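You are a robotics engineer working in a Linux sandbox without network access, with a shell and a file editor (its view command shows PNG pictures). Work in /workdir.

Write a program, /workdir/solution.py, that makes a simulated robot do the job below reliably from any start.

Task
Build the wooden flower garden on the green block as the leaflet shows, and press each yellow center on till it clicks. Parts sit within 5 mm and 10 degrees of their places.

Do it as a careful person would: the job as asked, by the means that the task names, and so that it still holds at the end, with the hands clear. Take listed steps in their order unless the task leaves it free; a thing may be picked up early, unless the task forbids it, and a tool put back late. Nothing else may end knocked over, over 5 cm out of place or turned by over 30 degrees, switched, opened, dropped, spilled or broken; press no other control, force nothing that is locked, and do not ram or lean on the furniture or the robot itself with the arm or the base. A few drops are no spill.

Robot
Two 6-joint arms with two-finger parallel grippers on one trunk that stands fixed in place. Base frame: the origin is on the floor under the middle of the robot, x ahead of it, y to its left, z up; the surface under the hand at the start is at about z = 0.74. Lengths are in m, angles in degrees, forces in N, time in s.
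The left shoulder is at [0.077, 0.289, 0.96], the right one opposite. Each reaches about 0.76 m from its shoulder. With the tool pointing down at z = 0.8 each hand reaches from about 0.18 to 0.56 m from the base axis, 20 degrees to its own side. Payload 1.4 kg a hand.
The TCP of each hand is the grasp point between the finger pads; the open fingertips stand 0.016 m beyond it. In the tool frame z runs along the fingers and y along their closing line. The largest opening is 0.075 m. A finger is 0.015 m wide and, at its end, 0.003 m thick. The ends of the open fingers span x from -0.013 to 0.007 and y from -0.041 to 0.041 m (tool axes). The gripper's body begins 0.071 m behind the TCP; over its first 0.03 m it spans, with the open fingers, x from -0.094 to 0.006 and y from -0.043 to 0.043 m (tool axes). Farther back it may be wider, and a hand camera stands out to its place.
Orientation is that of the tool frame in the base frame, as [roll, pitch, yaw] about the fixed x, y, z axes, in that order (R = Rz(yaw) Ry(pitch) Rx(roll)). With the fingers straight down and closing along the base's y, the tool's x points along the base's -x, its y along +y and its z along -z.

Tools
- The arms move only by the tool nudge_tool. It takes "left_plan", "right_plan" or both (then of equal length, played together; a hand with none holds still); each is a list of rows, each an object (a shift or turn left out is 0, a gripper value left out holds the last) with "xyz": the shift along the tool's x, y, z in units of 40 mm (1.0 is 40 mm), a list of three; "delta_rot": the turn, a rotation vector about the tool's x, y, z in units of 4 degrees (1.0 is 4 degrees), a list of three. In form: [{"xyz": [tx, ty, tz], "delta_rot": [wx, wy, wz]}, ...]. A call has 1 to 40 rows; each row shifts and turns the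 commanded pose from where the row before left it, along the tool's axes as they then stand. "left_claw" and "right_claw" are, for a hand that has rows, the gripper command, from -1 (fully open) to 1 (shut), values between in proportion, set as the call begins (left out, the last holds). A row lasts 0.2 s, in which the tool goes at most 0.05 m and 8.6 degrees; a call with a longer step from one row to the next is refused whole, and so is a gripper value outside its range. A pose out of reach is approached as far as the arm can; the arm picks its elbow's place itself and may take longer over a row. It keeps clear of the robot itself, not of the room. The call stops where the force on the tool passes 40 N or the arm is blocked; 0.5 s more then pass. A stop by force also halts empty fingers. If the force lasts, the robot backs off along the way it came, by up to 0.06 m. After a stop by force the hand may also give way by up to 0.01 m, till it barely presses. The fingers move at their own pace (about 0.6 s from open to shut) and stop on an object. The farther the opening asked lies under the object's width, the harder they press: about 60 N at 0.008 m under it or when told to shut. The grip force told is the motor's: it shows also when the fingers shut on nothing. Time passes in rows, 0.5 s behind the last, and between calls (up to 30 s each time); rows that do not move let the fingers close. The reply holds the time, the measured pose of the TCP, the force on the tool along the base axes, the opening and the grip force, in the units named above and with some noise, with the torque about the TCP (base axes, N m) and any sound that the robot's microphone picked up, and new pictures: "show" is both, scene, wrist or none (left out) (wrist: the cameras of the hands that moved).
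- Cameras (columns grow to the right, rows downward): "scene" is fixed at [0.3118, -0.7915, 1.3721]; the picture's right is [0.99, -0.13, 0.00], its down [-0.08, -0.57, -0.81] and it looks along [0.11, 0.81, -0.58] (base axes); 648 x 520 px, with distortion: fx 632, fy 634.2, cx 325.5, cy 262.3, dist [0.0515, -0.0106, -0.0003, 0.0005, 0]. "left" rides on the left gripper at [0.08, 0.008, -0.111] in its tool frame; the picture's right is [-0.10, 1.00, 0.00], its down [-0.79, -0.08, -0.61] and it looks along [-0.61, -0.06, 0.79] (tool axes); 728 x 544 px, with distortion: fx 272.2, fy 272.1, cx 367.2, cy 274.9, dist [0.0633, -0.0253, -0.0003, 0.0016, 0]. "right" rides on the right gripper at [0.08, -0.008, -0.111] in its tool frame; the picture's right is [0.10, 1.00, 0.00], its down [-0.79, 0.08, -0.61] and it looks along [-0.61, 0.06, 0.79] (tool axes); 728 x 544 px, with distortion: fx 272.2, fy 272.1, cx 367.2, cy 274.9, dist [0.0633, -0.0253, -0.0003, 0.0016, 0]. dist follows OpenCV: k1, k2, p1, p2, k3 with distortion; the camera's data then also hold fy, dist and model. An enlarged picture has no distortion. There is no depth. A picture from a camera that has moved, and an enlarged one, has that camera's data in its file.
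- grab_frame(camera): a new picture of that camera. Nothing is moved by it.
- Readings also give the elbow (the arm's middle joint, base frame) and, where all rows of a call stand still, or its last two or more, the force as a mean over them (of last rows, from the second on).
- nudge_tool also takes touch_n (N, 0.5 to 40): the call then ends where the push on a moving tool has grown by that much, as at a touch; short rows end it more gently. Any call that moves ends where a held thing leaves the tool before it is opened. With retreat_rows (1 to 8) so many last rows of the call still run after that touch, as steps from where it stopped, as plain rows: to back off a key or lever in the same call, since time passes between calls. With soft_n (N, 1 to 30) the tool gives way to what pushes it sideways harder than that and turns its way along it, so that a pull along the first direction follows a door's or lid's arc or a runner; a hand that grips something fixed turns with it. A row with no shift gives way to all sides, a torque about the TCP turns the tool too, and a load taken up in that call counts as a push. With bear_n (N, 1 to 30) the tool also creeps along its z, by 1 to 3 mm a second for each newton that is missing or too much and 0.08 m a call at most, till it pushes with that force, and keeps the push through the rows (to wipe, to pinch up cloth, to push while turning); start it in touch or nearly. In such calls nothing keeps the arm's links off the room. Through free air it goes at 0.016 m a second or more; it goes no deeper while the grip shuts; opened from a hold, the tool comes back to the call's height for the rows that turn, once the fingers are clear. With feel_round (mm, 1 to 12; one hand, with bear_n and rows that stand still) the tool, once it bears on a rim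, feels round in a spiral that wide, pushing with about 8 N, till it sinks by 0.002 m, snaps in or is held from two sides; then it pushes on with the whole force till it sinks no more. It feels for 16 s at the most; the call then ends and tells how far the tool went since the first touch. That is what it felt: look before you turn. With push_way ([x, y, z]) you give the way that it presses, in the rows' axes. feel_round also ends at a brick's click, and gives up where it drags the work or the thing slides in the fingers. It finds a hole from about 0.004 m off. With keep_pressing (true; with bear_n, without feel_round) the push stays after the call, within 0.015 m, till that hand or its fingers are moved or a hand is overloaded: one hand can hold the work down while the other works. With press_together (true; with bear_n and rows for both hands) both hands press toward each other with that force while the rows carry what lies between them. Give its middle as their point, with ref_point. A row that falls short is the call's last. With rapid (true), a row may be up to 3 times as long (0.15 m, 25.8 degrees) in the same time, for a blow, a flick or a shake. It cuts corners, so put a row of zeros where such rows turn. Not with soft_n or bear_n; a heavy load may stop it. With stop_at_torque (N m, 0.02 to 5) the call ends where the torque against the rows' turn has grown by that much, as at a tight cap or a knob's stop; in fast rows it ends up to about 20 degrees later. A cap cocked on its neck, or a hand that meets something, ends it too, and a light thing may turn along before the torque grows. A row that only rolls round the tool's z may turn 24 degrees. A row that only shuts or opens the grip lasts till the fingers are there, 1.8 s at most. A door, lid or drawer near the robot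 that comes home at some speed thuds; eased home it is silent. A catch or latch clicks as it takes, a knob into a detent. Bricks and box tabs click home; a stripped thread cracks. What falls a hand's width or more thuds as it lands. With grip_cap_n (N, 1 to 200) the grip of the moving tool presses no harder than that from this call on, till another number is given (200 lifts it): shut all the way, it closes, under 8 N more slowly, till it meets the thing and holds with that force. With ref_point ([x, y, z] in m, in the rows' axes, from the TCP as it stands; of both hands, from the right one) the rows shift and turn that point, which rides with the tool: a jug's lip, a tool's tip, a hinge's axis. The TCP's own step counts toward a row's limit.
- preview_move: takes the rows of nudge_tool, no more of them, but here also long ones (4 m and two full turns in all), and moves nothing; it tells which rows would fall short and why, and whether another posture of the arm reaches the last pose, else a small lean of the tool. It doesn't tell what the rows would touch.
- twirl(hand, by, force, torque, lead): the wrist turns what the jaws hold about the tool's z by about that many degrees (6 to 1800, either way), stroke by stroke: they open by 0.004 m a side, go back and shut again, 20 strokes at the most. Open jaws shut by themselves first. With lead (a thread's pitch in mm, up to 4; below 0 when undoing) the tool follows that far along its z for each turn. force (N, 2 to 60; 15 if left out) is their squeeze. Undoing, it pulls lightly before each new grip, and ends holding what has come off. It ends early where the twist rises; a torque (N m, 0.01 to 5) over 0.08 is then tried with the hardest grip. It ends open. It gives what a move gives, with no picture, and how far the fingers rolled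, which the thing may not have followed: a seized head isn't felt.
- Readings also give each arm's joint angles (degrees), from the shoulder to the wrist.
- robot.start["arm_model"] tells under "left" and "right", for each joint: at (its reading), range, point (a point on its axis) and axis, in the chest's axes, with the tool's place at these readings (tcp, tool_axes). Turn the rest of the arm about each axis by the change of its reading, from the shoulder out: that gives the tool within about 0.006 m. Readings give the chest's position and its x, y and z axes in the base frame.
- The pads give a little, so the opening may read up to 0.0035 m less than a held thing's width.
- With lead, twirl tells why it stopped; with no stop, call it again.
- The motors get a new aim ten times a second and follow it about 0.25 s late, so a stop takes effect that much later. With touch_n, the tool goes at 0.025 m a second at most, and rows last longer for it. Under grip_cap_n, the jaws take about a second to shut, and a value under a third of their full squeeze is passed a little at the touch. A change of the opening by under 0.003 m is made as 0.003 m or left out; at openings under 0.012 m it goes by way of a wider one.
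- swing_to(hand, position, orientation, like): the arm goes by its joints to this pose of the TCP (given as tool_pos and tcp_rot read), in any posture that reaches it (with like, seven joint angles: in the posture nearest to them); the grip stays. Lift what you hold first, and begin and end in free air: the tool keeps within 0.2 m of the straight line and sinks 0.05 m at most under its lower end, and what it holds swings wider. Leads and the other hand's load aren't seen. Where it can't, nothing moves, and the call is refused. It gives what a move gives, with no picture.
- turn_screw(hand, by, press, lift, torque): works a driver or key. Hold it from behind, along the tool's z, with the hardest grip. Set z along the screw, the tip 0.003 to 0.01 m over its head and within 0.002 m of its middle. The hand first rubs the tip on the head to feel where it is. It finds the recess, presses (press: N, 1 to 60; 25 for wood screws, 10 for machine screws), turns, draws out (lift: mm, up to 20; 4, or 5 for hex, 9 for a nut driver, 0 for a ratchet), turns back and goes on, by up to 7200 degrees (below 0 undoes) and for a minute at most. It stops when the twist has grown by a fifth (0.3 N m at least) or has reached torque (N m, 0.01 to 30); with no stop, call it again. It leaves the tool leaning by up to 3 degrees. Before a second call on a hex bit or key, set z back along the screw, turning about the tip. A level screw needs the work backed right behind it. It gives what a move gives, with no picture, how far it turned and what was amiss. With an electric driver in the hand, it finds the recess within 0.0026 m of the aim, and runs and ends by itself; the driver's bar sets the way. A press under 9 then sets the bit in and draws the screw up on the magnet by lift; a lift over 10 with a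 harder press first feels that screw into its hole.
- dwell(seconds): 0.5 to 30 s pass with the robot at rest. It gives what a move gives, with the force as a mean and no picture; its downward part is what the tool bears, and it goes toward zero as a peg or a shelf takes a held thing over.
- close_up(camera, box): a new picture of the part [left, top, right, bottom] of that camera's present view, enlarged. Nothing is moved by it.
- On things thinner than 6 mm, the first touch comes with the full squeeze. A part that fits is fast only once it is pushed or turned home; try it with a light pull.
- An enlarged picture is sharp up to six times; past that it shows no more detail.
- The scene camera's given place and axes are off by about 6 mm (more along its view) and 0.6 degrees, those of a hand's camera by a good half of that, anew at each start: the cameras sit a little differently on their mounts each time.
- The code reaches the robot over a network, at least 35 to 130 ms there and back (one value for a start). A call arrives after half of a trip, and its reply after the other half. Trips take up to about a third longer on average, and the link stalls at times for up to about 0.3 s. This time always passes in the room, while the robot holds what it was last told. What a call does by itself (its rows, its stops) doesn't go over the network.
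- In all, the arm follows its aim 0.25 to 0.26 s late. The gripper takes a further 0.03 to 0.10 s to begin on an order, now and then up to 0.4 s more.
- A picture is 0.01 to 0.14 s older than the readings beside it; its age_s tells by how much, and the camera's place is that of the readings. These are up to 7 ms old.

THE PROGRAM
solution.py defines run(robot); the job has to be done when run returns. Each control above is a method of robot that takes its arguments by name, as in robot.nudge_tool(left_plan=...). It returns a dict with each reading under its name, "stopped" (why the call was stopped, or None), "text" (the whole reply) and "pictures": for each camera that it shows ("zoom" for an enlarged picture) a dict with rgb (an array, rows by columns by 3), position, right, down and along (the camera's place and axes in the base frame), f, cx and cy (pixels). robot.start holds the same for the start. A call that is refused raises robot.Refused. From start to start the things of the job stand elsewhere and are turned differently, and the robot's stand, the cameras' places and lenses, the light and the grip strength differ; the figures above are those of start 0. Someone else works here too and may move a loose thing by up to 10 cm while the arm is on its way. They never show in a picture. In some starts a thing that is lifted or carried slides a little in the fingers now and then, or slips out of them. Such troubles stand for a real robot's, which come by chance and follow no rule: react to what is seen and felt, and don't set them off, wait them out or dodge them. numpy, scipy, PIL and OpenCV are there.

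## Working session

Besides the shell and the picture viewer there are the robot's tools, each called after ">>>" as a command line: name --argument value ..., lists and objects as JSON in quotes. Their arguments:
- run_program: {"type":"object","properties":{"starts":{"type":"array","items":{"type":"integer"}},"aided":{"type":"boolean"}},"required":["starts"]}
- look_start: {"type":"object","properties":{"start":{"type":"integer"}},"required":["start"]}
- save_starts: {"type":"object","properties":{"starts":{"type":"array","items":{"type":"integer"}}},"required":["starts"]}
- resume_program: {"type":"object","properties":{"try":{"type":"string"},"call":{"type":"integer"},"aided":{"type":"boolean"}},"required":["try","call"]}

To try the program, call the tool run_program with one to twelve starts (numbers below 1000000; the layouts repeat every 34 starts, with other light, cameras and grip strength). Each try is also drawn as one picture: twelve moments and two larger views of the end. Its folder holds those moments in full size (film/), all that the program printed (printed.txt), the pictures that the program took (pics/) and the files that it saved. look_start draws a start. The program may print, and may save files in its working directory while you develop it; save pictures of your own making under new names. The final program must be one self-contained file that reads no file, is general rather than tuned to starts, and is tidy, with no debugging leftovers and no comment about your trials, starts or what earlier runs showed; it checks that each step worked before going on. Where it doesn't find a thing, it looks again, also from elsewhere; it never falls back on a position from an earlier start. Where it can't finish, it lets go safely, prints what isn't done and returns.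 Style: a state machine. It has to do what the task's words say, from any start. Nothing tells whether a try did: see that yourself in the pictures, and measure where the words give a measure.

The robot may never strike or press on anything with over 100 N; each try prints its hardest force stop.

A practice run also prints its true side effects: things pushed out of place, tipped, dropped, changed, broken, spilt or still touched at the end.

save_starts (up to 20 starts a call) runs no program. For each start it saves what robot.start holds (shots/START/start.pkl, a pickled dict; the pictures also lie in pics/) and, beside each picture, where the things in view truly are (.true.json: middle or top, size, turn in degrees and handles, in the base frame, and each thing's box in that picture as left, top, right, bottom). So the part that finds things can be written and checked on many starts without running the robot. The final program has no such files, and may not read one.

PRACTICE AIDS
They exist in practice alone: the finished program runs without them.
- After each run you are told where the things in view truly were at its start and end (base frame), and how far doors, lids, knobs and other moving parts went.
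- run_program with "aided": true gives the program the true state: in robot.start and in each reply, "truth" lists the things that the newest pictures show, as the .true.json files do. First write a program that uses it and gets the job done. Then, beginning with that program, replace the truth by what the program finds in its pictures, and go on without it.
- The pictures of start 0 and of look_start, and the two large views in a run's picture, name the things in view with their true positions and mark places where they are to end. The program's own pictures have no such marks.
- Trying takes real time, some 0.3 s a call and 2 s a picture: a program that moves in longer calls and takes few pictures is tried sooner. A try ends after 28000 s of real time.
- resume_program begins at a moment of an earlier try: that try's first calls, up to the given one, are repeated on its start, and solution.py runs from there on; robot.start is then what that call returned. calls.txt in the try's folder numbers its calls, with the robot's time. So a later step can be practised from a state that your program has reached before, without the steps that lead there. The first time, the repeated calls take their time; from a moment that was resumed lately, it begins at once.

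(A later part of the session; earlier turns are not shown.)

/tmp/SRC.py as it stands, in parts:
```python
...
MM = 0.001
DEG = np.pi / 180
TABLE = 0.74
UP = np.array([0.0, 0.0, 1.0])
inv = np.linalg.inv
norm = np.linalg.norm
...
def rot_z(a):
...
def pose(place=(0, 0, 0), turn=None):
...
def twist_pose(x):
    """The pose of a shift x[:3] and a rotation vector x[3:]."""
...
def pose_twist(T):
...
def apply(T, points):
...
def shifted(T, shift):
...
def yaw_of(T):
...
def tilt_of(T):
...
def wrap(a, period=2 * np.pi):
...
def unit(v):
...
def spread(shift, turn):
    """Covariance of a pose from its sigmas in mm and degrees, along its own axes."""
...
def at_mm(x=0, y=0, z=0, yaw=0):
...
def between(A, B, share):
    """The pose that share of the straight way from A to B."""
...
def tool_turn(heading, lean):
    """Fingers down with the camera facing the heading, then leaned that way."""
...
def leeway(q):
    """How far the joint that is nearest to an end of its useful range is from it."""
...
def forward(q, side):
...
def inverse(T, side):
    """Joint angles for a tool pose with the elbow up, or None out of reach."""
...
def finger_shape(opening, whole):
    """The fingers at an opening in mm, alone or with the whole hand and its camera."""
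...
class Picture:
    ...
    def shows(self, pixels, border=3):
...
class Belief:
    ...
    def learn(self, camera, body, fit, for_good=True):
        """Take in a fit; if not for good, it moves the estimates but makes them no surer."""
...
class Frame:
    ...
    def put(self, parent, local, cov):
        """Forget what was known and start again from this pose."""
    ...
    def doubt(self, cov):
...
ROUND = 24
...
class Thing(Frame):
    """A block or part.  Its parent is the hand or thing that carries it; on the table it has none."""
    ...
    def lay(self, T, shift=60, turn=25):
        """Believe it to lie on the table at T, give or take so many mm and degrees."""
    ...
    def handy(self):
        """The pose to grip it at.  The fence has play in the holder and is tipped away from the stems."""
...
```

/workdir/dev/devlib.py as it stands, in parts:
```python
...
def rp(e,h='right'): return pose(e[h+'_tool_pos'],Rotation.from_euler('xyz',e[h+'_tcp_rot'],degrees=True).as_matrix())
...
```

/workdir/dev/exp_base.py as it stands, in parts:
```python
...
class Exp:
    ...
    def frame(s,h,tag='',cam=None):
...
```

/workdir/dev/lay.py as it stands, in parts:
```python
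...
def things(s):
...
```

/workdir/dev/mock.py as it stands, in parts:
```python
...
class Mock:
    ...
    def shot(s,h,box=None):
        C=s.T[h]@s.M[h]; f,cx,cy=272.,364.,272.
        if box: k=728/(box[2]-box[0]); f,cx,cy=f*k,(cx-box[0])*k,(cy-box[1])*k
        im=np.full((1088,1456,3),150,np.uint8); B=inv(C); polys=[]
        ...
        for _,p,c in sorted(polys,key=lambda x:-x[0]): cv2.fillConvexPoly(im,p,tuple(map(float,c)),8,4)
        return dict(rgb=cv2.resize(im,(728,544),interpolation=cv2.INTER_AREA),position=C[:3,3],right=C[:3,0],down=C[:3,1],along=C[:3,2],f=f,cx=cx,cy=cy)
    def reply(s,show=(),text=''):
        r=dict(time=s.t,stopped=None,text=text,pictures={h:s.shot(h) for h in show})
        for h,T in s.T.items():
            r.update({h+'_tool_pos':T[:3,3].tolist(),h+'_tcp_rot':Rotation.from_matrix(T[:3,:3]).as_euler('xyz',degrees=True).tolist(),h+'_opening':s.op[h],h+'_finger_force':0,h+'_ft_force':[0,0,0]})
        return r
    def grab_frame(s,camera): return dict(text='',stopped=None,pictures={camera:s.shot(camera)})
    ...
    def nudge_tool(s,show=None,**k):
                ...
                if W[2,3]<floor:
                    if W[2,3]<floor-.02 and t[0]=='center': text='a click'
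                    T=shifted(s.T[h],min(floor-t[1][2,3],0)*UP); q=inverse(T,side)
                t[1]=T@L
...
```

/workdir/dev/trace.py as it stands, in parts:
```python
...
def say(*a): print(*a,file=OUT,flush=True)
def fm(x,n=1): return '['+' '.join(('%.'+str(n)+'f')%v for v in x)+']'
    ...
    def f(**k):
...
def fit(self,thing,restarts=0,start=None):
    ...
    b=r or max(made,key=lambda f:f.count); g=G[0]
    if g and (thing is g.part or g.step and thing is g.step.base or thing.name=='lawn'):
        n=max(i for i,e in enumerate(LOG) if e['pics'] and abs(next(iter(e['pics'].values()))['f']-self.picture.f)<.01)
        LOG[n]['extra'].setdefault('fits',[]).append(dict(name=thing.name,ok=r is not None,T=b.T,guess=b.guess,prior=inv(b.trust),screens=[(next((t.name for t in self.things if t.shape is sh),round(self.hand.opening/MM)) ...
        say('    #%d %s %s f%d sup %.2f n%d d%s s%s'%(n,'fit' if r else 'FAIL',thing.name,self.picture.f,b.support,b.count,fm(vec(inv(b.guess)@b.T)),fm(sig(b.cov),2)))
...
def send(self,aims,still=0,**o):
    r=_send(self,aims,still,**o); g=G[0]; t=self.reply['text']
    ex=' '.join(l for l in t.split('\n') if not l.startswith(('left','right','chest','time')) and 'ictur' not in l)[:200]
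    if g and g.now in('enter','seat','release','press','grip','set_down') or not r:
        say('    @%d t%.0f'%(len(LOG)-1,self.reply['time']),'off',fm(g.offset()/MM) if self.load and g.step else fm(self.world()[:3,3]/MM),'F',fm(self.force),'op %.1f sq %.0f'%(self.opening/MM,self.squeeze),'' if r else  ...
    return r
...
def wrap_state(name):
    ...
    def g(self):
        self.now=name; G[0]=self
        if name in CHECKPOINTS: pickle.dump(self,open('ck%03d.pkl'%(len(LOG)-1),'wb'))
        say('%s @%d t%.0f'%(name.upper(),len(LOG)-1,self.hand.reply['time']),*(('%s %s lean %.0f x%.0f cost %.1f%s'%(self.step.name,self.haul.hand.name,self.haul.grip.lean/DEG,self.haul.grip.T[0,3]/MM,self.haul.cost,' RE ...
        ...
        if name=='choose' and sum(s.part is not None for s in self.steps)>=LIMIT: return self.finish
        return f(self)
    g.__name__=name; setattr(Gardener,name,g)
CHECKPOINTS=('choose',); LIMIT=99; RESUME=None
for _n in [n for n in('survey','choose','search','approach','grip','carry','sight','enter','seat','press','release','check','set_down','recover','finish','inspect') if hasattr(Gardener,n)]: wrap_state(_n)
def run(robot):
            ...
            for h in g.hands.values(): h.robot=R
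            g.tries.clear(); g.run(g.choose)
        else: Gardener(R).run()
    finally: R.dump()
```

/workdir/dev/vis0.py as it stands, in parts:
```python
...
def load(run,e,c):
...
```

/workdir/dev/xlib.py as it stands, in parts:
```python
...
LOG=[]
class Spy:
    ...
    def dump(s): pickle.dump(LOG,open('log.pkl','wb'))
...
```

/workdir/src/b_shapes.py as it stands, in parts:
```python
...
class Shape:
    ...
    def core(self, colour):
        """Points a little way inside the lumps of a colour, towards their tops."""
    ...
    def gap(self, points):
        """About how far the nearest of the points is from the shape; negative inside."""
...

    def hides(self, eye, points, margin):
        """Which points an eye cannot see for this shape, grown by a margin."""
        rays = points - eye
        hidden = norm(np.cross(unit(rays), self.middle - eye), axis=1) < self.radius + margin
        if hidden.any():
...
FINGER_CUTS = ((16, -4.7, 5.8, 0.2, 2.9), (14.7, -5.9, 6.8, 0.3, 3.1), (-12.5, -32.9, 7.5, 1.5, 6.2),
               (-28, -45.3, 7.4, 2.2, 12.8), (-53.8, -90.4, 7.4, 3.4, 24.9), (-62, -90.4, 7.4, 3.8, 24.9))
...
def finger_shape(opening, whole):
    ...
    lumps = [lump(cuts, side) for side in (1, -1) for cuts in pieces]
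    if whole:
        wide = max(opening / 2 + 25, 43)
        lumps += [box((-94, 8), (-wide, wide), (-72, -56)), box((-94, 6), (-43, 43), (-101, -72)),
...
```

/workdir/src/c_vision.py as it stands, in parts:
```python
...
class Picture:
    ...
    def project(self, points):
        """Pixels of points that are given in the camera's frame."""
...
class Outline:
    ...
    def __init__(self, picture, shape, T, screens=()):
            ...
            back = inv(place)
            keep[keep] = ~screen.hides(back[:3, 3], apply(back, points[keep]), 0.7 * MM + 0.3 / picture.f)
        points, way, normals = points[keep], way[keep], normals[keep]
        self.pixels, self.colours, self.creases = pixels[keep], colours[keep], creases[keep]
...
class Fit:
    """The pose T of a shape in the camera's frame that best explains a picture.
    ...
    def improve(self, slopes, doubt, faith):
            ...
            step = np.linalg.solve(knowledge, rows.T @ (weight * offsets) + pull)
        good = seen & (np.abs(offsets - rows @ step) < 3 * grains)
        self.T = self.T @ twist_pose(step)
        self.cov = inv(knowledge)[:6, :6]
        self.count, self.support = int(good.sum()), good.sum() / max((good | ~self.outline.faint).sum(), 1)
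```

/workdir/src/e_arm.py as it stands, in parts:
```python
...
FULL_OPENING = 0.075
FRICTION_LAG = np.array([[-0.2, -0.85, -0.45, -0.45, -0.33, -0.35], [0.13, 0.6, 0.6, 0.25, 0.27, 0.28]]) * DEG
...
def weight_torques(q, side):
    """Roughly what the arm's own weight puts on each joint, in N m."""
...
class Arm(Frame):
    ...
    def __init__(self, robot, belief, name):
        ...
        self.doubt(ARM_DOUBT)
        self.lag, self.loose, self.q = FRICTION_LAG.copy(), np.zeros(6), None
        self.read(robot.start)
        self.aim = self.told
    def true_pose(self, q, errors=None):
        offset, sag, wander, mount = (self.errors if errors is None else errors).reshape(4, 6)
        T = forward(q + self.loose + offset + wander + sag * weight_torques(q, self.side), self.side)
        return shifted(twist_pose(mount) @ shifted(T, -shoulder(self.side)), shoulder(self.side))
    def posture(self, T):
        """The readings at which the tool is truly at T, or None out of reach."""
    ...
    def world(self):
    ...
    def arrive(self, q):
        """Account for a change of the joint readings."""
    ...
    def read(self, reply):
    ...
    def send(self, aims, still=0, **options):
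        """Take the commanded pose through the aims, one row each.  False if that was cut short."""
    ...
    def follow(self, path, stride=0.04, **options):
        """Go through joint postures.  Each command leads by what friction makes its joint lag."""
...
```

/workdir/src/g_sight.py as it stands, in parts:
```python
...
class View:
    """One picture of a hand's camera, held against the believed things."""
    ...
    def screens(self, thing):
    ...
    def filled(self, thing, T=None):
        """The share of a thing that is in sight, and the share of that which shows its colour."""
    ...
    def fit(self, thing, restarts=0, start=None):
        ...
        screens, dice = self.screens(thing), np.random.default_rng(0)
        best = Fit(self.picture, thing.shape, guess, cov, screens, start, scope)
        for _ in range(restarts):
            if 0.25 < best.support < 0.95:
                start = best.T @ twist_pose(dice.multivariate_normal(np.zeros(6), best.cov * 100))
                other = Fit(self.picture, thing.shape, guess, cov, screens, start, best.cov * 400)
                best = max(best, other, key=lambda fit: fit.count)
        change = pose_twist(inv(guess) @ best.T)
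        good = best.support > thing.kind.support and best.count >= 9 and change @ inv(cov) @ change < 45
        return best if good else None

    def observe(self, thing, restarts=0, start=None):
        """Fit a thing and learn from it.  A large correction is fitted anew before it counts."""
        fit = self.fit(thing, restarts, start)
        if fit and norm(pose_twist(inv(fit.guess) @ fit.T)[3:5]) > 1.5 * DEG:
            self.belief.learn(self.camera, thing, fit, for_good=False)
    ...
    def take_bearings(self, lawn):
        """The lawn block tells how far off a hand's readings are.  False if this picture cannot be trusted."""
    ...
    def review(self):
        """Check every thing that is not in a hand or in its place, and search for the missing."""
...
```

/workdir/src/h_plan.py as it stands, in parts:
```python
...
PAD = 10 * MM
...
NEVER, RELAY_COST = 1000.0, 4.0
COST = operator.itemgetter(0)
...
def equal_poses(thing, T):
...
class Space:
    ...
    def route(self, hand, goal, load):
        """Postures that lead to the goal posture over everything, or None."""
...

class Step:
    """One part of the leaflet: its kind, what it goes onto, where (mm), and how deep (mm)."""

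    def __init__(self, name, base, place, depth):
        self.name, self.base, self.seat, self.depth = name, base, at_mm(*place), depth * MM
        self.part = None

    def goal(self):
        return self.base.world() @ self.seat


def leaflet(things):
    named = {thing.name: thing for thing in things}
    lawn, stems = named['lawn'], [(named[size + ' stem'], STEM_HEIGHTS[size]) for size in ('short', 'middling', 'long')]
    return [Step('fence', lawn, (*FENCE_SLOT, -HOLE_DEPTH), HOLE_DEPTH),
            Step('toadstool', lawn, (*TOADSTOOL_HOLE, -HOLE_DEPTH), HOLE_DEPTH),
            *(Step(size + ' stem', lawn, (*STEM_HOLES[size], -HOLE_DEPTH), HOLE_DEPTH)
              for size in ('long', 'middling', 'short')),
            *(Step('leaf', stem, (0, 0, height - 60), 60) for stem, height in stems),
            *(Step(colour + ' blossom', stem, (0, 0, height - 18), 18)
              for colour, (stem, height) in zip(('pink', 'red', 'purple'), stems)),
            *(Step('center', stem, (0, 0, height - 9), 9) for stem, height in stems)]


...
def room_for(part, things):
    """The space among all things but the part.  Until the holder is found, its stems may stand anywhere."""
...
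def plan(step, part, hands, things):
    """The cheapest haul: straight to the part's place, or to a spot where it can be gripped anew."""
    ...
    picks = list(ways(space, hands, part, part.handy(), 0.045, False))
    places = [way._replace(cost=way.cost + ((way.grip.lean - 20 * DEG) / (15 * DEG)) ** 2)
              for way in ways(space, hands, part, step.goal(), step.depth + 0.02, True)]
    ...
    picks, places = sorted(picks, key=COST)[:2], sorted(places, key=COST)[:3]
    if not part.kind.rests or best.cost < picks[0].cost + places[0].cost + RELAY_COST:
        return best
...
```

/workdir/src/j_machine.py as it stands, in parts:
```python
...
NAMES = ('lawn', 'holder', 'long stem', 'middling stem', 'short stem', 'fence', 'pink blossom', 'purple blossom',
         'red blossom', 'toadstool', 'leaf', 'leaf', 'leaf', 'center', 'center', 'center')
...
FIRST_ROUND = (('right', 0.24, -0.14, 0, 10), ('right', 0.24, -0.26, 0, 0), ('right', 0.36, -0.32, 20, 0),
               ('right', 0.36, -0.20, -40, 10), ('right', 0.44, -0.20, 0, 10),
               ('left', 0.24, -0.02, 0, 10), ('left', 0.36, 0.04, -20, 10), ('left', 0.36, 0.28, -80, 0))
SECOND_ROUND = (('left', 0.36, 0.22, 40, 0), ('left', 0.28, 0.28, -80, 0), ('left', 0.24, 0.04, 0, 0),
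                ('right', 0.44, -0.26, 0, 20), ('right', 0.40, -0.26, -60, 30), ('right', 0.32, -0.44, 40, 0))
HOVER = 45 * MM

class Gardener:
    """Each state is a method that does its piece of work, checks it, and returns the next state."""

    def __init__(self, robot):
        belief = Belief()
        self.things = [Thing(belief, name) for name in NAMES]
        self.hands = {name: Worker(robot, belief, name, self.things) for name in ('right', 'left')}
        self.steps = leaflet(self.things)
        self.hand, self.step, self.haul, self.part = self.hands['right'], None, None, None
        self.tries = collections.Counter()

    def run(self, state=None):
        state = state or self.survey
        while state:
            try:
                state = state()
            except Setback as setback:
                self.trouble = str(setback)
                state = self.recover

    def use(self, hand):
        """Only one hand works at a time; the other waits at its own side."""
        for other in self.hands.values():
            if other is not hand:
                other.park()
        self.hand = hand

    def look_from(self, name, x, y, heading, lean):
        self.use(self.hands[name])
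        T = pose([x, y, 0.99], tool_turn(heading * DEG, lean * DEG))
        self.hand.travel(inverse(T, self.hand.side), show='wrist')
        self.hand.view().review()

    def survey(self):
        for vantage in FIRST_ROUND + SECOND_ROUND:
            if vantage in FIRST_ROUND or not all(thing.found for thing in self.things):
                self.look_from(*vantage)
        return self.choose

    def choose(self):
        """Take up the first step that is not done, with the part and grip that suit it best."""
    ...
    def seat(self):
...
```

```bash
cd /workdir && python3 - <<'E'
def sub(p,a,b,n=1):
    s=open(p).read(); assert s.count(a)>=1,(p,a); open(p,'w').write(s.replace(a,b))
# shapes: shade between nearly shut fingers
sub('src/b_shapes.py',"""    if whole:
        wide =""","""    if opening < 12:  # all is black in the slit between them
        lumps.append([(x, y * opening / 2, z) for z, *sizes in FINGER_CUTS[1:4] for x in sizes[:2] for y in (-1, 1)])
    if whole:
        wide =""")
sub('src/b_shapes.py',"""    def hides(self, eye, points, margin):
        \"\"\"Which points an eye cannot see for this shape, grown by a margin.\"\"\"
        rays = points - eye
""","""    def hides(self, eye, points, margin, colour=None):
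        \"\"\"Which points an eye cannot see for this shape, grown by a margin.

        Points of the shape's own colour cannot be made out in front of it either.
        \"\"\"
        rays = (points - eye) * (4 if colour == self.colours[-1] else 1)
""")
sub('src/c_vision.py',"""            keep[keep] = ~screen.hides(back[:3, 3], apply(back, points[keep]), 0.7 * MM + 0.3 / picture.f)
""","""            keep[keep] = ~screen.hides(back[:3, 3], apply(back, points[keep]), 0.7 * MM + 0.3 / picture.f,
                                       None if shape.colours[-1] == 'dark' else shape.colours[-1])
""")
sub('src/c_vision.py',"""        good = seen & (np.abs(offsets - rows @ step) < 3 * grains)
        self.T = self.T @ twist_pose(step)
        self.cov = inv(knowledge)[:6, :6]
        self.count, self.support = int(good.sum()), good.sum() / max((good | ~self.outline.faint).sum(), 1)
""","""        self.good = good = seen & (np.abs(offsets - rows @ step) < 3 * grains)
        self.T = self.T @ twist_pose(step)
        self.cov = inv(knowledge)[:6, :6]
        self.count, self.support = int(good.sum()), good.sum() / max((good | ~self.outline.faint).sum(), 1)

    def confirms(self, point, radius):
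        \"\"\"Whether the outline was found around a point of the shape.\"\"\"
        found = self.good[norm(self.outline.points - point, axis=1) < radius]
        return found.sum() >= max(4, 0.55 * len(found))
""")
sub('src/g_sight.py',"""        best = Fit(self.picture, thing.shape, guess, cov, screens, start, scope)
        for _ in range(restarts):
            if 0.25 < best.support < 0.95:
                start = best.T @ twist_pose(dice.multivariate_normal(np.zeros(6), best.cov * 100))
                other = Fit(self.picture, thing.shape, guess, cov, screens, start, best.cov * 400)
                best = max(best, other, key=lambda fit: fit.count)
""","""        best = Fit(self.picture, thing.shape, guess, cov, screens, start, scope)
        for attempt in range(restarts):
            if best.support > 0.96:
                break
            if start is None and (attempt % 3 != 1 or best.support < 0.25):
                around, scatter, scope = guess, cov * (attempt > 0), cov / 6
            elif best.support > 0.25:
                around, scatter, scope = best.T, best.cov * 100, best.cov * 400
            else:
                break
            around = around @ twist_pose(dice.multivariate_normal(np.zeros(6), scatter))
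            best = max(best, Fit(self.picture, thing.shape, guess, cov, screens, around, scope),
                       key=lambda fit: fit.count)
""")
# arm: load on the joints
sub('src/e_arm.py',"""        self.lag, self.loose, self.q = FRICTION_LAG.copy(), np.zeros(6), None
""","""        self.lag, self.loose, self.burden, self.q = FRICTION_LAG.copy(), np.zeros(6), np.zeros(6), None
""")
sub('src/e_arm.py',"sag * weight_torques(q, self.side), self.side)","sag * (weight_torques(q, self.side) + self.burden), self.side)")
E
python3 - <<'E'
import re
p='/workdir/src/h_plan.py'; s=open(p).read()
a=s.index('class Step:'); b=s.index('def leaflet')
s=s[:a]+'''class Step:
    """One part of the leaflet: its kind, what it goes onto, where (mm), and how deep (mm).

    Once a part is on, the verdict on how it sits is 'good', 'askew', or None until it has been seen.
    """

    def __init__(self, name, base, place, depth):
        self.name, self.base, self.seat, self.depth = name, base, at_mm(*place), depth * MM
        self.mouth = min(depth, 42) * MM  # a leaf slips easily over the thin tip; the shaft below is the tight fit
        self.part, self.verdict = None, None
        self.hauls = self.looks = 0

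    def goal(self):
        return self.base.world() @ self.seat

    def play(self):
        """The covariance of where the part may lie once it is on."""
        if self.base.name == 'lawn':
            return spread([0.3, 0.3, 0.1], [1.5, 0.2, 0.2] if self.name == 'fence' else [2, 2, 0])
        return spread([0.3, 0.3, 0.2], [1, 1, 0 if self.name == 'center' else 12])


'''+s[b:]
s=s.replace("((way.grip.lean - 20 * DEG) / (15 * DEG)) ** 2","((way.grip.lean - 8 * DEG) / (20 * DEG)) ** 2")
s=s.replace("    if not part.kind.rests or best.cost <","    if part.placed or not part.kind.rests or best.cost <")
s+='''

def clear_share(eye, points, colour, solids):
    """The share of some points of a colour that an eye can make out among solids."""
    hidden = np.zeros(len(points), bool)
    for shape, T in solids:
        hidden |= shape.hides(apply(inv(T), eye), apply(inv(T), points), 2 * MM, colour)
    return 1 - hidden.mean()


def sight_poses(hand, step, T):
    """Tool poses above and beside T, best first, that show both the held part's foot and the mouth that it is at."""
    part, space = hand.load, room_for(hand.load, hand.things)
    others = [(thing.shape, thing.world()) for thing in hand.things if thing.found and thing not in (part, step.base)]
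    around = box((-4, 4), (-4, 4), (-3, 3)) * MM
    mouth = apply(step.goal(), around + step.depth * UP)
    axes = np.array([np.cross(T[:3, 1], UP), T[:3, 1], UP])
    poses = []
    for offset in np.array(list(itertools.product((0, 14, 28), (0, -16, 16), (14, 28)))) * MM:
        tool = shifted(T, offset @ axes)
        eye, held = apply(tool, hand.camera.local[:3, 3]), tool @ part.local
        clear = (2 * clear_share(eye, mouth, step.base.kind.colour, others + [(part.shape, held), (hand.shape, tool)])
                 + clear_share(eye, apply(held, around), part.kind.colour, others + [(step.base.shape, step.base.world())]))
        cost = min(space.cost(hand, tool, hand.opening, 0), NEVER) / 2 - 8 * clear + norm(offset) / (15 * MM)
        if cost < NEVER / 4 and space.gap(part.shape, held) > 6 * MM:
            poses.append((cost, tool))
    return [tool for _, tool in sorted(poses, key=COST)]


def vantages(hands, thing, things):
    """Hands and tool poses, best first, from which the camera looks at a thing from near by."""
    space, middle = room_for(None, things), apply(thing.world(), thing.shape.middle)
    others = [(other.shape, other.world()) for other in things if other.found and other is not thing]
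    marks = apply(thing.world(), thing.shape.core(thing.kind.colour))
    poses = []
    for hand, heading, up in itertools.product(hands, np.arange(-80, 81, 40) * DEG, (0.06, 0.1, 0.15)):
        T = pose(middle + up * UP + rot_z(heading) @ [-0.3 * up, 0, 0], tool_turn(heading, 12 * DEG))
        cost = space.cost(hand, T, FULL_OPENING, 0.02)
        if cost < NEVER and space.gap(hand.shape, T) > 0.015:
            clear = clear_share(apply(T, hand.camera.local[:3, 3]), marks, thing.kind.colour, others)
            poses.append((cost / 2 - 6 * clear + up / 0.05 + hand.parked, hand, T))
    return [(hand, T) for _, hand, T in sorted(poses, key=COST)]
'''
open(p,'w').write(s)
E
cat > src/i_crew.py <<'E'

# --------------------------------------------------------------------------
# What a hand can do
# --------------------------------------------------------------------------

STIFFNESS = np.array([80, 80, 80, 10, 10, 10.0])  # of the joints, in N m per radian
IN_FINGERS = spread([2, 0.3, 2], [0.8, 2.5, 0.8])


class Setback(Exception):
    """Something did not go as planned."""


class Worker(Hand):
    """A hand that moves, looks and grips among the things."""

    def __init__(self, robot, belief, name, things):
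        super().__init__(robot, belief, name)
        self.things, self.load, self.parked = things, None, False

    @property
    def holding(self):
        return self.squeeze > 10 and self.opening > 2 * MM

    def reach(self, T):
        q = self.posture(T)
        if q is None or leeway(q) < -2 * DEG:
            raise Setback('out of reach')
        return q

    def move(self, path, stride, **options):
        self.parked, self.burden = False, np.zeros(6)
        done = self.follow(path, stride, **options)
        if self.load and not self.holding:
            raise Setback(f'the {self.load.name} has slipped out of the fingers')
        if not done:
            raise Setback('the hand ran into something')

    def travel(self, goal, **options):
        """Go to a posture over everything."""
        path = room_for(self.load, self.things).route(self, goal, self.load)
        if not path:
            raise Setback('there is no free way')
        self.move(path, 0.04, **options)

    def park(self):
        if not self.parked:
            self.travel(inverse(pose([0.26, -0.38 * self.side, 1.04], tool_turn(0, 15 * DEG)), self.side))
            self.parked = True

    def glide(self, T, stride=0.02, **options):
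        """Go straight to a true pose nearby."""
        here = self.world()
        step = pose_twist(inv(here) @ T)
        shares = np.linspace(0, 1, int(max(norm(step[:3]) / 0.025, norm(step[3:]) / (6 * DEG))) + 2)[1:]
        self.move([self.reach(between(here, T, share)) for share in shares], stride, **options)

    def lift(self, height, **options):
        self.glide(shifted(self.world(), height * UP), **options)

    def settle(self, T, above):
        """Come down on T from a pose above it, every joint with a run-up, which makes it stop true."""
        near = self.reach(T)
        run_up = self.reach(above) - near
        self.move([near + np.copysign(np.maximum(np.abs(run_up), 0.6 * DEG), run_up)], 0.02)
        self.move([near], 0.005)

    def bear(self, T, force, **options):
        """Stay at T and push the held part with a force, by leading each joint as its softness needs."""
        def foot(q):
            return apply(forward(q, self.side), self.load.local[:3, 3])

        torques = np.array([foot(self.q + step) - foot(self.q) for step in np.eye(6) * 1e-5]) @ force / 1e-5
        friction = self.lag.mean(0) + np.tanh(torques / 0.5) * (self.lag[1] - self.lag[0]) / 2
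        self.burden = -torques
        target = forward(self.reach(T) + friction + torques / STIFFNESS, self.side)
        step = pose_twist(inv(self.aim) @ target)
        rows = int(max(norm(step[:3]) / 0.005, norm(step[3:]) / (2 * DEG))) + 1
        return self.send([between(self.aim, target, (k + 1) / rows) for k in range(rows)], 1, **options)

    def claw(self, opening):
        return {self.name + '_claw': 1 - 2 * opening / FULL_OPENING}

    def fingers(self, opening, **options):
        self.send([], 4, **self.claw(opening), **options)

    def view(self):
        """The picture that came with the last move, else a new one."""
        pictures = self.reply['pictures']
        if self.name not in pictures:
            pictures.update(self.robot.grab_frame(camera=self.name)['pictures'])
        return View(self, pictures[self.name], self.things)

    def close_up(self, wide, points):
        """An enlarged view of some points of the base frame."""
        picture = wide.picture
        pixels = picture.project(apply(inv(self.camera.world()), points))
        size = np.array([picture.width, picture.height])
        half = size * np.clip(((np.ptp(pixels, axis=0) + 24) / size).max(), 1 / 6, 0.6) / 2
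        middle = np.clip((pixels.min(0) + pixels.max(0)) / 2, half, size - half)
        box = np.r_[middle - half, middle + half].round().astype(int).tolist()
        view = View(self, self.robot.close_up(camera=self.name, box=box)['pictures']['zoom'], self.things)
        self.told = view.picture.told @ inv(picture.told) @ self.told
        self.arrive(inverse(self.told, self.side))
        return view

    def loosen(self, share=1.0):
        """Allow for the held part having slid between the pads."""
        lever = carry(inv(pose(PAD * UP)) @ self.load.local)
        self.load.doubt(lever @ IN_FINGERS @ lever.T * share ** 2)
E
python3 - <<'E'
p='/workdir/src/j_machine.py'; s=open(p).read()
s=s[:s.index('class Gardener:')]+'''class Gardener:
    """Each state is a method that does its piece of work, checks it, and returns the next state."""

    def __init__(self, robot):
        belief = Belief()
        self.refusal = robot.Refused
        self.things = [Thing(belief, name) for name in NAMES]
        self.lawn, self.steps = self.things[0], leaflet(self.things)
        self.hands = {name: Worker(robot, belief, name, self.things) for name in ('right', 'left')}
        self.hand, self.step, self.haul, self.part = self.hands['right'], None, None, None
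        self.turn = 0.0  # which of the part's equal poses it is put on in
        self.sights = self.blind = self.setbacks = 0
        self.inspected, self.trouble = False, None

    def run(self, state):
        while state:
            try:
                state = state()
            except (Setback, self.refusal) as trouble:
                self.trouble, self.setbacks = str(trouble), self.setbacks + 1
                state = self.recover if self.setbacks < 40 else None

    # Helpers

    def use(self, hand):
        """Only one hand works at a time; the other waits at its own side."""
        for other in self.hands.values():
            if other is not hand and not other.parked:
                self.hand = other
                other.park()
        self.hand = hand

    def able_hands(self):
        return [hand for hand in self.hands.values() if hand.has_bearings]

    def look_from(self, name, x, y, heading, lean):
        self.use(self.hands[name])
        T = pose([x, y, 0.99], tool_turn(heading * DEG, lean * DEG))
        self.hand.travel(inverse(T, self.hand.side), show='wrist')
        self.hand.view().review()

    def flower(self, step):
        """The done steps whose parts move when this step's part is touched: a stem and all that is on it."""
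        root = step.part if step.base is self.lawn else step.base
        return [other for other in self.steps if other.part and root in (other.part, other.base)]

    def unsettle(self, step):
        """Allow for a stem having toppled to another side of its hole, and for what is on it having turned."""
        for other in self.flower(step):
            turn = rot_z(yaw_of(other.part.local))
            other.part.put(other.base, other.seat @ pose(turn=turn), other.play())

    def grasp_pose(self):
        part, grip = self.part, self.haul.grip
        cost, T = room_for(part, self.things).best(self.hand, part, part.handy(), grip, grip.wide, HOVER)
        return T @ grip.T if cost < NEVER else None

    def tool_at(self, up):
        """Where the tool has to be for the held part to be so far above its goal."""
        goal = self.haul.spot if self.haul.spot is not None else self.step.goal()
        return goal @ pose(up * UP, rot_z(self.turn)) @ inv(self.part.local)

    def offset(self):
        """Where the held part's foot is from its seat, along the seat's axes."""
        return apply(inv(self.step.goal()), self.part.world()[:3, 3])

    def meeting(self):
        """Points around the held part's foot and around the mouth that it goes to."""
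        foot = self.part.shape.points[self.part.shape.points[:, 2] < 0.02]
        mouth = box((-9, 9), (-9, 9), (-20 * (self.step.base is not self.lawn), 0)) * MM + self.step.depth * UP
        return np.vstack([apply(self.part.world(), foot), apply(self.step.goal(), mouth)])

    # States

    def survey(self):
        for vantage in FIRST_ROUND + SECOND_ROUND:
            if vantage in FIRST_ROUND or not all(thing.found for thing in self.things):
                self.look_from(*vantage)
        return self.choose

    def choose(self):
        """See to the parts that are on, then take up the next step with the part and grip that suit it best."""
        unseen = [step for step in self.steps if step.part and not step.verdict and step.looks < 4]
        askew = [step for step in self.steps[::-1] if step.verdict == 'askew' and step.hauls < 6]
        undone = [step for step in self.steps if not step.part][:1]
        if unseen:
            self.step = unseen[-1]
            return self.inspect
        if not askew and not undone and not self.inspected:
            self.inspected = True
            for step in self.steps:
                step.verdict, step.looks = None, 0
            return self.choose
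        self.step = step = next(iter(askew + undone), None)
        if not step or step.hauls >= 8:
            return self.finish
        step.hauls += 1
        parts = [step.part] if step.part else [
            thing for thing in self.things if thing.name == step.name and thing.found and not thing.placed]
        hauls = [plan(step, part, self.able_hands(), self.things) for part in parts]
        if not hauls or min(hauls, key=COST).cost >= NEVER:
            return self.choose if step.part else self.search
        self.haul = min(hauls, key=COST)
        self.part, self.sights, self.blind = self.haul.part, 0, 0
        return self.approach

    def search(self):
        for vantage in FIRST_ROUND + SECOND_ROUND:
            self.look_from(*vantage)
            if any(thing.name == self.step.name and thing.certain and not thing.placed for thing in self.things):
                break
        return self.choose

    def approach(self):
        """Hover over the part and see exactly where it is now."""
        self.use(self.haul.hand)
        hand, part, T = self.hand, self.part, self.grasp_pose()
        if T is None:
            return self.choose
        hand.travel(hand.reach(shifted(T, HOVER * UP)), show='wrist', **hand.claw(self.haul.grip.wide))
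        before, view = part.world(), hand.view()
        part.doubt(spread([2, 2, 0], [0, 0, 3]) * (part.parent is None))
        view.review()
        if not part.found or norm(part.world()[:3, 3] - before[:3, 3]) > 0.02:
            return self.choose
        if not hand.close_up(view, apply(part.world(), part.shape.corners)).observe(part, 6) and not part.placed:
            part.eyes = []
            return self.choose
        return self.grip

    def grip(self):
        """Come down, see that the part still lies between the fingers, and shut them."""
        hand, part, grip, T = self.hand, self.part, self.haul.grip, self.grasp_pose()
        if T is None:
            return self.choose
        hand.glide(shifted(T, (HOVER - 6 * MM) * UP))
        hand.glide(T, 0.012, show='wrist')
        view = hand.view()
        if not view.observe(part, 3) and view.filled(part)[1] < 0.55 and not part.placed:
            part.eyes = []
            raise Setback(f'the {part.name} is no longer there')
        T = min((same @ grip.T for same in equal_poses(part, part.handy())), key=lambda tool: norm(tool - T))
        hand.fingers(0)
        if not -4.5 * MM < hand.opening - grip.width < 3 * MM:
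            raise Setback(f'the fingers missed the {part.name}')
        slip = (inv(hand.world()) @ T)[:3, 3] * [1, 0, 1]
        part.put(hand, shifted(inv(grip.T), slip), np.zeros((6, 6)))
        hand.load, part.packed = part, False
        hand.loosen(0.5)
        if part.placed:
            return self.straighten
        hand.lift(HOVER)
        return self.carry

    def carry(self):
        """Bring the part to where the camera sees both it and what it goes onto."""
        hand, part, step, grip, spot = self.hand, self.part, self.step, self.haul.grip, self.haul.spot
        goal, above = (step.goal(), step.depth + 0.015) if spot is None else (spot, 0.02)
        cost, T = room_for(part, self.things).best(hand, part, goal, grip, grip.slack, above)
        self.turn = yaw_of(inv(goal) @ T)
        poses = sight_poses(hand, step, self.tool_at(step.depth)) if spot is None else [self.tool_at(above)]
        self.sights += 1
        if cost >= NEVER or not poses or self.sights > 12:
            raise Setback(f'the {part.name} cannot be put on as it is held')
        hand.travel(hand.reach(poses[self.blind % min(len(poses), 6)]), show='wrist')
        return self.sight if spot is None else self.set_down

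    def sight(self):
        """Measure the held part and what it goes onto in the same pictures."""
        hand, part, step = self.hand, self.part, self.step
        view, expected = hand.view(), step.goal()
        hand.loosen(1 + min(self.blind, 3))
        self.unsettle(step)
        if not view.take_bearings(self.lawn):
            raise Setback('the lawn is not in sight')
        if norm(step.goal()[:3, 3] - expected[:3, 3]) > 0.02:
            return self.carry
        fit = self.blind and view.fit(part, 20)
        if fit:
            hand.belief.learn(hand.camera, part, fit, for_good=False)
        close = hand.close_up(view, self.meeting())
        held = close.observe(part, 15)
        riders = [other.part for other in self.flower(step) if 'blossom' in other.name]
        riders = [close.observe(rider, 6) for rider in riders]
        base = close.observe(step.base, 15)
        if not held or 'stem' in part.name and not held.confirms(np.zeros(3), 4.2 * MM):
            self.blind += 1
            return self.carry
        tip = (step.seat[2, 3] + step.depth) * UP
        if step.base is not self.lawn and not any(riders) and not (base and base.confirms(tip, 2.9 * MM)):
            self.blind += 1
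            return self.carry
        for thing in [part] + [other.part for other in self.flower(step)]:
            view.observe(thing, 3)
        return self.line_up

    def line_up(self):
        """Hold the part just over the mouth, and make sure of it in a last look."""
        hand, part, step = self.hand, self.part, self.step
        if step.mouth < step.depth:
            hand.glide(self.tool_at(step.depth + 14 * MM))
            hand.glide(self.tool_at(step.depth + 3 * MM), 0.006)
            hand.glide(self.tool_at(step.depth - 5 * MM), 0.004)
            if self.offset()[2] > step.depth - 2 * MM:
                return self.back_out
        for looked in (False, True):
            for allowed in (0.6, 0.6, 0.7, 0.8, 1.0, 1.3) if looked else (1.0, 1.5):
                if looked and norm(self.offset()[:2]) < allowed * MM:
                    break
                hand.settle(self.tool_at(step.mouth + 2.5 * MM), self.tool_at(step.mouth + 13 * MM))
                if norm(self.offset()[:2]) < allowed * MM:
                    break
            if not looked:
                view = hand.view()
                hand.loosen(0.15)
                if not view.observe(self.lawn, 2) and view.filled(self.lawn)[0] > 0.4:
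                    return self.back_out
                close = hand.close_up(view, self.meeting())
                if not close.observe(part, 3):
                    return self.back_out
                close.observe(step.base, 3)
                for other in self.flower(step):
                    (close if 'blossom' in other.name else view).observe(other.part, 2)
        return self.enter

    def enter(self):
        """Lower the part bit by bit, and feel from how far it sinks whether it goes on."""
        hand, step = self.hand, self.step
        last = 3 * MM if step.name == 'center' else -0.7 * MM
        heights = step.mouth - np.array([5.5, 11.5, 21, 31]) * MM
        for height in [*heights[heights > last + 2 * MM], last]:
            hand.glide(self.tool_at(height), 0.004)
            if self.offset()[2] > height + 3.2 * MM:
                return self.back_out
        return self.press if step.name == 'center' else self.release

    def back_out(self):
        self.hand.glide(self.tool_at(self.step.depth + 14 * MM), 0.01)
        return self.carry

    def press(self):
        """Press a center on along its stem, harder and harder, until it clicks."""
        hand, along, clicked = self.hand, -self.step.goal()[:3, 2], False
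        for force in range(4, 38, 3):
            free = hand.bear(self.tool_at(self.offset()[2] - 0.6 * MM), force * along, **PRESS)
            clicked = 'snap' in hand.reply['text'] or 'click' in hand.reply['text']
            if clicked or not free:
                break
        for force in np.linspace(force * free, 0, 4)[1:]:
            hand.bear(self.tool_at(self.offset()[2] + 1.2 * MM), force * along, **PRESS)
        return self.release if clicked else self.back_out

    def straighten(self):
        """Turn a part that sits askew about its stem, and put it down on its seat."""
        hand, part, period = self.hand, self.part, 2 * np.pi / self.part.kind.symmetry
        hand.view().observe(part, 6)
        self.turn = round(yaw_of(inv(self.step.goal()) @ part.world()) / period) * period
        hand.glide(self.tool_at(max(self.offset()[2], 0.3 * MM)), 0.004)
        hand.glide(self.tool_at(-0.3 * MM), 0.004)
        return self.release

    def release(self):
        hand, part, step = self.hand, self.part, self.step
        hand.fingers(self.haul.grip.slack)
        part.put(step.base, step.seat, step.play())
        hand.load, hand.burden, part.placed, step.part = None, np.zeros(6), True, part
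        for other in self.flower(step):
            other.verdict, other.looks = None, 0
        hand.lift(max(step.depth + 0.015, HOVER), show='wrist')
        return self.check

    def inspect(self):
        """Go and look at a part that is on, from a new side each time."""
        step = self.step
        poses = vantages(self.able_hands(), step.part, self.things)
        step.looks += 1
        if not poses:
            return self.choose
        hand, T = poses[(step.looks - 1) * 2 % len(poses)]
        self.use(hand)
        hand.travel(hand.reach(T), show='wrist', **hand.claw(FULL_OPENING))
        return self.check

    def check(self):
        """Judge how the step's part sits, and all else that shares its stem."""
        hand, steps = self.hand, self.flower(self.step)
        view = hand.view()
        self.unsettle(self.step)
        if not view.take_bearings(self.lawn):
            return self.choose
        parts = [apply(step.part.world(), step.part.shape.corners) for step in steps[len(steps) > 1:]]
        close = hand.close_up(view, np.vstack(parts))
        view.observe(steps[0].part, 6)
        for step in steps[::-1]:
            part = step.part
            part.doubt(spread([0, 0, 2], 0))
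            if close.observe(part, 12):
                error = pose_twist(inv(step.seat) @ part.local)
                turned = abs(wrap(error[5], 2 * np.pi / part.kind.symmetry)) > 6 * DEG and part.kind.symmetry < ROUND
                step.verdict = 'askew' if turned or error[2] > 3.5 * MM else 'good'
            elif len(steps) > 1 and step is steps[0]:
                step.verdict = steps[1].verdict and 'good'
            else:
                sight, coloured = view.filled(part)
                if step.looks and sight > 0.5 and coloured < 0.25:
                    step.part, step.verdict, part.placed, part.eyes = None, None, False, []
        return self.choose

    def set_down(self):
        hand, part = self.hand, self.part
        hand.loosen()
        hand.view().observe(part, 6)
        hand.glide(self.tool_at(-1.5 * MM), 0.008)
        hand.fingers(self.haul.grip.wide)
        part.lay(self.haul.spot, 3, 5)
        hand.load = None
        hand.lift(HOVER)
        return self.choose

    def recover(self):
        """Get clear, and go on from what the hand still holds."""
        hand, part = self.hand, self.hand.load
        print('setback:', self.trouble)
        if part and not hand.holding:
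            part.lay(pose([*part.world()[:2, 3], TABLE]))
            hand.load, part.eyes, part.placed = None, [], False
        if hand.load:
            if self.sights > 12:
                return self.finish
            hand.lift(0.03)
            return self.carry
        if hand.squeeze > 10:
            hand.fingers(self.haul.grip.wide)
        hand.lift(HOVER, show='wrist')
        hand.view().review()
        return self.choose

    def finish(self):
        for hand in self.hands.values():
            self.hand = hand
            hand.park()
        for step in self.steps:
            if step.verdict != 'good':
                print('not done:', step.name, step.verdict)


PRESS = {}


def run(robot):
    gardener = Gardener(robot)
    gardener.run(gardener.survey)
'''
open(p,'w').write(s)
p='/workdir/dev/trace.py'; s=open(p).read()
s=s.replace("if g and (thing is g.part or g.step and thing is g.step.base or thing.name=='lawn'):","if g and (thing is g.part or thing.placed or thing.name=='lawn'):")
s=s.replace("screens=[(next((t.name for t in self.things if t.shape is sh),round(self.hand.opening/MM)),T) for sh,T in self.screens(thing)]))","start=start,restarts=restarts,screens=[(next((t.name for t in self.things if t.shape is sh),round(self.hand.opening/MM)),T) for sh,T in self.screens(thing)]))")
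s=s.replace("g.now in('enter','seat','release','press','grip','set_down')","g.now in('line_up','enter','straighten','release','press','grip','set_down')").replace("'click' in t or 'hud' in t","'heard' in t")
s=s.replace("if not l.startswith(('left','right','chest','time'))","if not l.startswith(('left','right','chest','time','stops so'))")
s=s.replace("('survey','choose','search','approach','grip','carry','sight','enter','seat','press','release','check','set_down','recover','finish','inspect')","('survey','choose','search','approach','grip','carry','sight','line_up','enter','back_out','straighten','press','release','check','set_down','recover','finish','inspect')")
s=s.replace("        return f(self)\n","""        if name=='enter': say('    =off',fm(self.offset()/MM),'tilt %.1f'%(tilt_of(self.step.goal())/DEG))
        r=f(self)
        if name=='check': say('    =chk',' '.join('%s:%s'%(s.name[:3]+s.name[-1],'?' if not s.verdict else ('!'*(s.verdict!='good')+'%.0f/%.0f'%(wrap(yaw_of(s.part.local),2*np.pi/s.part.kind.symmetry)/DEG if s.part.kind.symmetry<ROUND else tilt_of(s.part.local)/DEG,(s.part.local[2,3]-s.seat[2,3])/MM))) for s in self.flower(self.step)))
        return r
""")
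s=s.replace("g.tries.clear(); g.run(g.choose)","g.refusal=R.Refused; g.run(g.choose)").replace("else: Gardener(R).run()","else: g=Gardener(R); g.run(g.survey)")
s=s.replace("        if name in CHECKPOINTS: pickle.dump(self,open('ck%03d.pkl'%(len(LOG)-1),'wb'))","        if name in CHECKPOINTS: rf,self.refusal=self.refusal,None; pickle.dump(self,open('ck%03d.pkl'%(len(LOG)-1),'wb')); self.refusal=rf")
open(p,'w').write(s)
p='/workdir/dev/mock.py'; s=open(p).read()
s=s.replace("text='a click'","text='heard: snap'").replace("h+'_finger_force':0","h+'_finger_force':60*(s.held[h] is not None)").replace("r=dict(time","s.__dict__.setdefault('held',{}); r=dict(time").replace("f,cx,cy=272.,364.,272.","f,cx,cy=272.,364.,272.").replace("f=f,cx=cx,cy=cy)","f=f,cx=cx+.5,cy=cy+.5)")
open(p,'w').write(s)
E
cat > dev/sm.py <<'E'
# compact view of a trace: python3 dev/sm.py RUN [from_call to_call]
import sys,re
run=sys.argv[1]; lo,hi=(int(sys.argv[2]),int(sys.argv[3])) if len(sys.argv)>2 else (0,99999)
out=''; now=''; at=0; seen=set()
for l in open(f'/workdir/runs/{run}/trace.txt'):
    w=l.split()
    if not l.startswith(' '):
        now=w[0]; at=int(w[1][1:])
        if not lo<=at<=hi: continue
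        if now=='APPROACH': out+='\n'+' '.join(w[1:2]+w[3:]).replace(' lean ',' ').replace(' cost ',' c').replace(' x-0','').replace('right','R').replace('left','L')+':'
        elif now in('RECOVER','SEARCH','SET_DOWN','STRAIGHTEN','FINISH'): out+=' <'+' '.join(w[:2]+w[3:]+w[2:3]*(now=='FINISH'))+'>'
        elif now=='SIGHT': out+=' S'+w[1]
        elif now=='BACK_OUT': out+='X'
        elif now=='INSPECT': out+=' I'+w[1]
        continue
    if not lo<=at<=hi: continue
    if 'FAIL' in l and now in('APPROACH','SIGHT','LINE_UP','CHECK','SET_DOWN','GRIP') and not(now=='APPROACH' and 'lawn' in l) and (w[0],w[2]) not in seen:
        m=re.search(r'f(\d+) sup (\S+) n(\d+)',l); seen.add((w[0],w[2]))
        if int(m[1])>300 and now!='LINE_UP' or 'lawn' in l or now=='GRIP' or '-v' in sys.argv: out+=' !%s%s(%s)'%(w[2][:4],w[0],m[2][1:])
    if w[0]=='=off': x=re.findall(r'-?\d+\.\d',l); out+=' (%s,%s t%.0f)'%(x[0],x[1],float(x[3]))
    if w[0]=='=chk': out+=' {'+' '.join(v.split(':')[1] for v in w[1:])+'}'
    if w[0][0]=='@' and now in('ENTER','PRESS'):
        x=[float(v) for v in re.search(r'off \[(.*?)\]',l)[1].split()]
        if now=='ENTER': out=re.sub(r'>-?\d+$','',out)+'>%.0f'%x[2]
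        elif 'snap' in l or 'STOP' in l: out+=' %s%.0fN(%.0f,%.0f)'%('*' if 'snap' in l else 'STOP',float(re.search(r'F \[\S+ \S+ (\S+)\]',l)[1]),x[0],x[1])
    elif 'heard' in l: out+=' <'+w[0]+l[l.index('heard'):].strip()[5:20]+'>'
print(out)
E
echo "LIMIT=99" > dev/opt.py; sh dev/mk.sh dev/trace.py dev/opt.py; export OMP_NUM_THREADS=1; timeout 560 python3 dev/mock.py 0 2>&1 | tail -12; python3 dev/sm.py mock0
```

```text
setback: out of reach
setback: out of reach
setback: out of reach
setback: out of reach
setback: out of reach
setback: out of reach
setback: out of reach
setback: out of reach
setback: out of reach
setback: out of reach
calls 256 sim 426 real 71
[('lon', -1, 30, -18), ('mid', 75, 29, -18), ('sho', -75, 28, -18), ('fen', -36, -36, -18), ('pin', -75, 28, 67), ('pur', 0, 28, 132), ('red', 76, 29, 97), ('toa', 77, -30, -18), ('lea', 75, 28, 55), ('lea', -75, 28, 25), ('lea', 0, 29, 90), ('cen', -76, 28, 76), ('cen', -78, 117, -26), ('cen', -76, 28, 76)]

@10 fence R 8 x-55 c3.2: S@18 (-0.3,-0.0 t0)>1 {0/1}
@33 toadstool R 22 x-4 c1.9: S@40 (-0.4,-0.2 t0)>0 {1/0}
@55 long stem R 15 x-3 c0.4: S@62 (-0.2,-0.0 t0)>-0 {0/-0}
@75 middling stem R 8 x-1 c0.4: S@82 (-0.3,0.1 t0)>1 {0/0}
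@97 short stem R 8 x-1 c0.3: S@104 (-0.3,-0.0 t0)>0 {0/-0}
@119 leaf L 15 c2.0: S@127 (0.4,-0.2 t0)>-0 {0/0 0/-0}
@147 leaf L 29 c6.0 RELAY: <SET_DOWN @154>
@157 leaf R 15 c1.4: S@165 (0.3,0.1 t0)>-0 {0/0 0/-1}
@183 leaf L 41 c4.7: S@191 (0.2,-0.4 t0)>0 {1/0 0/0}
@211 pink blossom L 29 c1.3: S@218 (0.2,-0.3 t0)>-0 !shor#233(.00) {0/-0 -0/-0 0/-0}
@233 red blossom R 15 c2.3: S@241 (0.0,-0.1 t0)>-0 !midd#252(.06) {0/-0 -0/0 -0/-1}
@252 purple blossom R 15 c0.9: S@259 (0.2,0.1 t0)>-0 !long#274(.50) {0/-0 -0/-0 0/-1}
@274 center R 15 x-3 c5.1: S@281 !shor#282(.00) !lawn#285(.00) (0.1,0.0 t1)>3 *0N(-0,0) !cent#295(.00) !leaf#295(.00) !shor#295(.00) {? ? 0/-1 ?} I@295 !cent#297(.00) !leaf#297(.00) !shor#297(.00) {? ? 0/-1} I@297 !shor#299(.17) {0/-0 0/-0 0/-0}
@299 center R 15 x-3 c5.4: S@306 !shor#307(.00) !lawn#310(.00) (0.3,-0.0 t1)>3 *0N(-0,0) !cent#320(.00) !leaf#320(.00) !shor#320(.00) {? ? 0/-1 ?} I@320 !cent#322(.00) !leaf#322(.00) !shor#322(.00) {? ? 0/-0} I@322 !shor#324(.06) {0/-0 0/-0 0/-0}
@324 center R 15 x-3 c6.1: <RECOVER @324 there is no free way>
@325 center R 15 x-3 c6.1: <RECOVER @325 there is no free way>
@326 center R 15 x-3 c6.1: <RECOVER @326 there is no free way> <RECOVER @326 out of reach> <RECOVER @326 out of reach> <RECOVER @326 out of reach> <RECOVER @326 out of reach> <RECOVER @326 out of reach> <RECOVER @326 out of reach> <RECOVER @326 out of reach> <RECOVER @326 out of reach> <RECOVER @326 out of reach> <RECOVER @326 out of reach> <RECOVER @326 out of reach> <RECOVER @326 out of reach> <RECOVER @326 out of reach> <RECOVER @326 out of reach> <RECOVER @326 out of reach> <RECOVER @326 out of reach> <RECOVER @326 out of reach> <RECOVER @326 out of reach> <RECOVER @326 out of reach> <RECOVER @326 out of reach> <RECOVER @326 out of reach> <RECOVER @326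 out of reach> <RECOVER @326 out of reach> <RECOVER @326 out of reach> <RECOVER @326 out of reach> <RECOVER @326 out of reach> <RECOVER @326 out of reach> <RECOVER @326 out of reach> <RECOVER @326 out of reach> <RECOVER @326 out of reach> <RECOVER @326 out of reach> <RECOVER @326 out of reach> <RECOVER @326 out of reach> <RECOVER @326 out of reach> <RECOVER @326 out of reach> <RECOVER @326 out of reach>
```

```bash
cd /workdir && export OMP_NUM_THREADS=1 && rm -f dev/t1.png && cat > dev/ho.py <<'E'
from devlib import *
R=[]
for n in range(34):
    st=pickle.load(open(f'/workdir/shots/{n}/start.pkl','rb')); P=Picture(st['pictures']['scene'])
    for h in('left','right'):
        T=rp(st,h); sh=finger_shape(75,True); B=inv(P.told)@T; px=P.project(apply(B,sh.points))
        if P.shows(P.project(apply(B,[[.1,0,-.14],[0,0,0],[0,0,-.17]]))).all(): R.append((norm(B[:3,3]),abs(unit(B[:3,3])@B[:3,1]),n,h,P,B))
side=sorted([r for r in R if r[1]>.8],key=lambda r:r[0])[:2]; front=sorted([r for r in R if r[1]<.5],key=lambda r:r[0])[:1]
ims=[]
for d,a,n,h,P,B in side+front:
    print(n,h,d,a); sh=finger_shape(75,True); c=P.project(apply(B,[0,0,-.09])); r=.14*P.f/d; k=240/r
    M=np.array([[k,0,240-k*c[0]],[0,k,240-k*c[1]]]); im=cv2.warpAffine(np.uint8(np.clip(P.rgb[:,:,::-1]**.7*6,0,255)),M,(480,480),flags=cv2.INTER_CUBIC)
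    for l in sh.lumps[6:]: cv2.polylines(im,[cv2.convexHull(np.int32(P.project(apply(B,sh.points[l]))@M[:,:2].T+M[:,2]))],True,(0,255,255),1,16)
    ims.append(im)
cv2.imwrite('/workdir/dev/t1.png',np.hstack(ims))
E
python3 dev/ho.py; python3 - <<'E'
import pickle
L=pickle.load(open('/workdir/runs/014_start0/log.pkl','rb'))
for n in (622,624,625): e=L[n]; print(n,e['right_tool_pos'],e['right_tcp_rot'],e['right_ft_force'],e['right_moment'],e['stopped'])
E
```

```text
2 right 0.6679509712546274 0.8427593135720336
4 right 0.723921998560618 0.8248839152147599
31 left 0.6417233516087756 0.38553588061733846
622 [0.4877, -0.0337, 0.7925] [175.9, 21.2, -91.8] [0.7, 0.6, -0.1] [-0.04, 0.03, 0.01] None
624 [0.4913, -0.0359, 0.7914] [176.7, 21.2, -91.7] [-0.6, 0.2, -0.9] [-0.01, 0.01, -0.02] None
625 [0.4891, -0.0388, 0.7579] [176.7, 21.1, -91.9] [0.0, 0.5, 2.8] [0.01, -0.07, -0.03] stopped in row 7 (right hand): the force on the tool passed its limit at 40 N (the readings are from after the stop); the commanded pose is now the measured one
```

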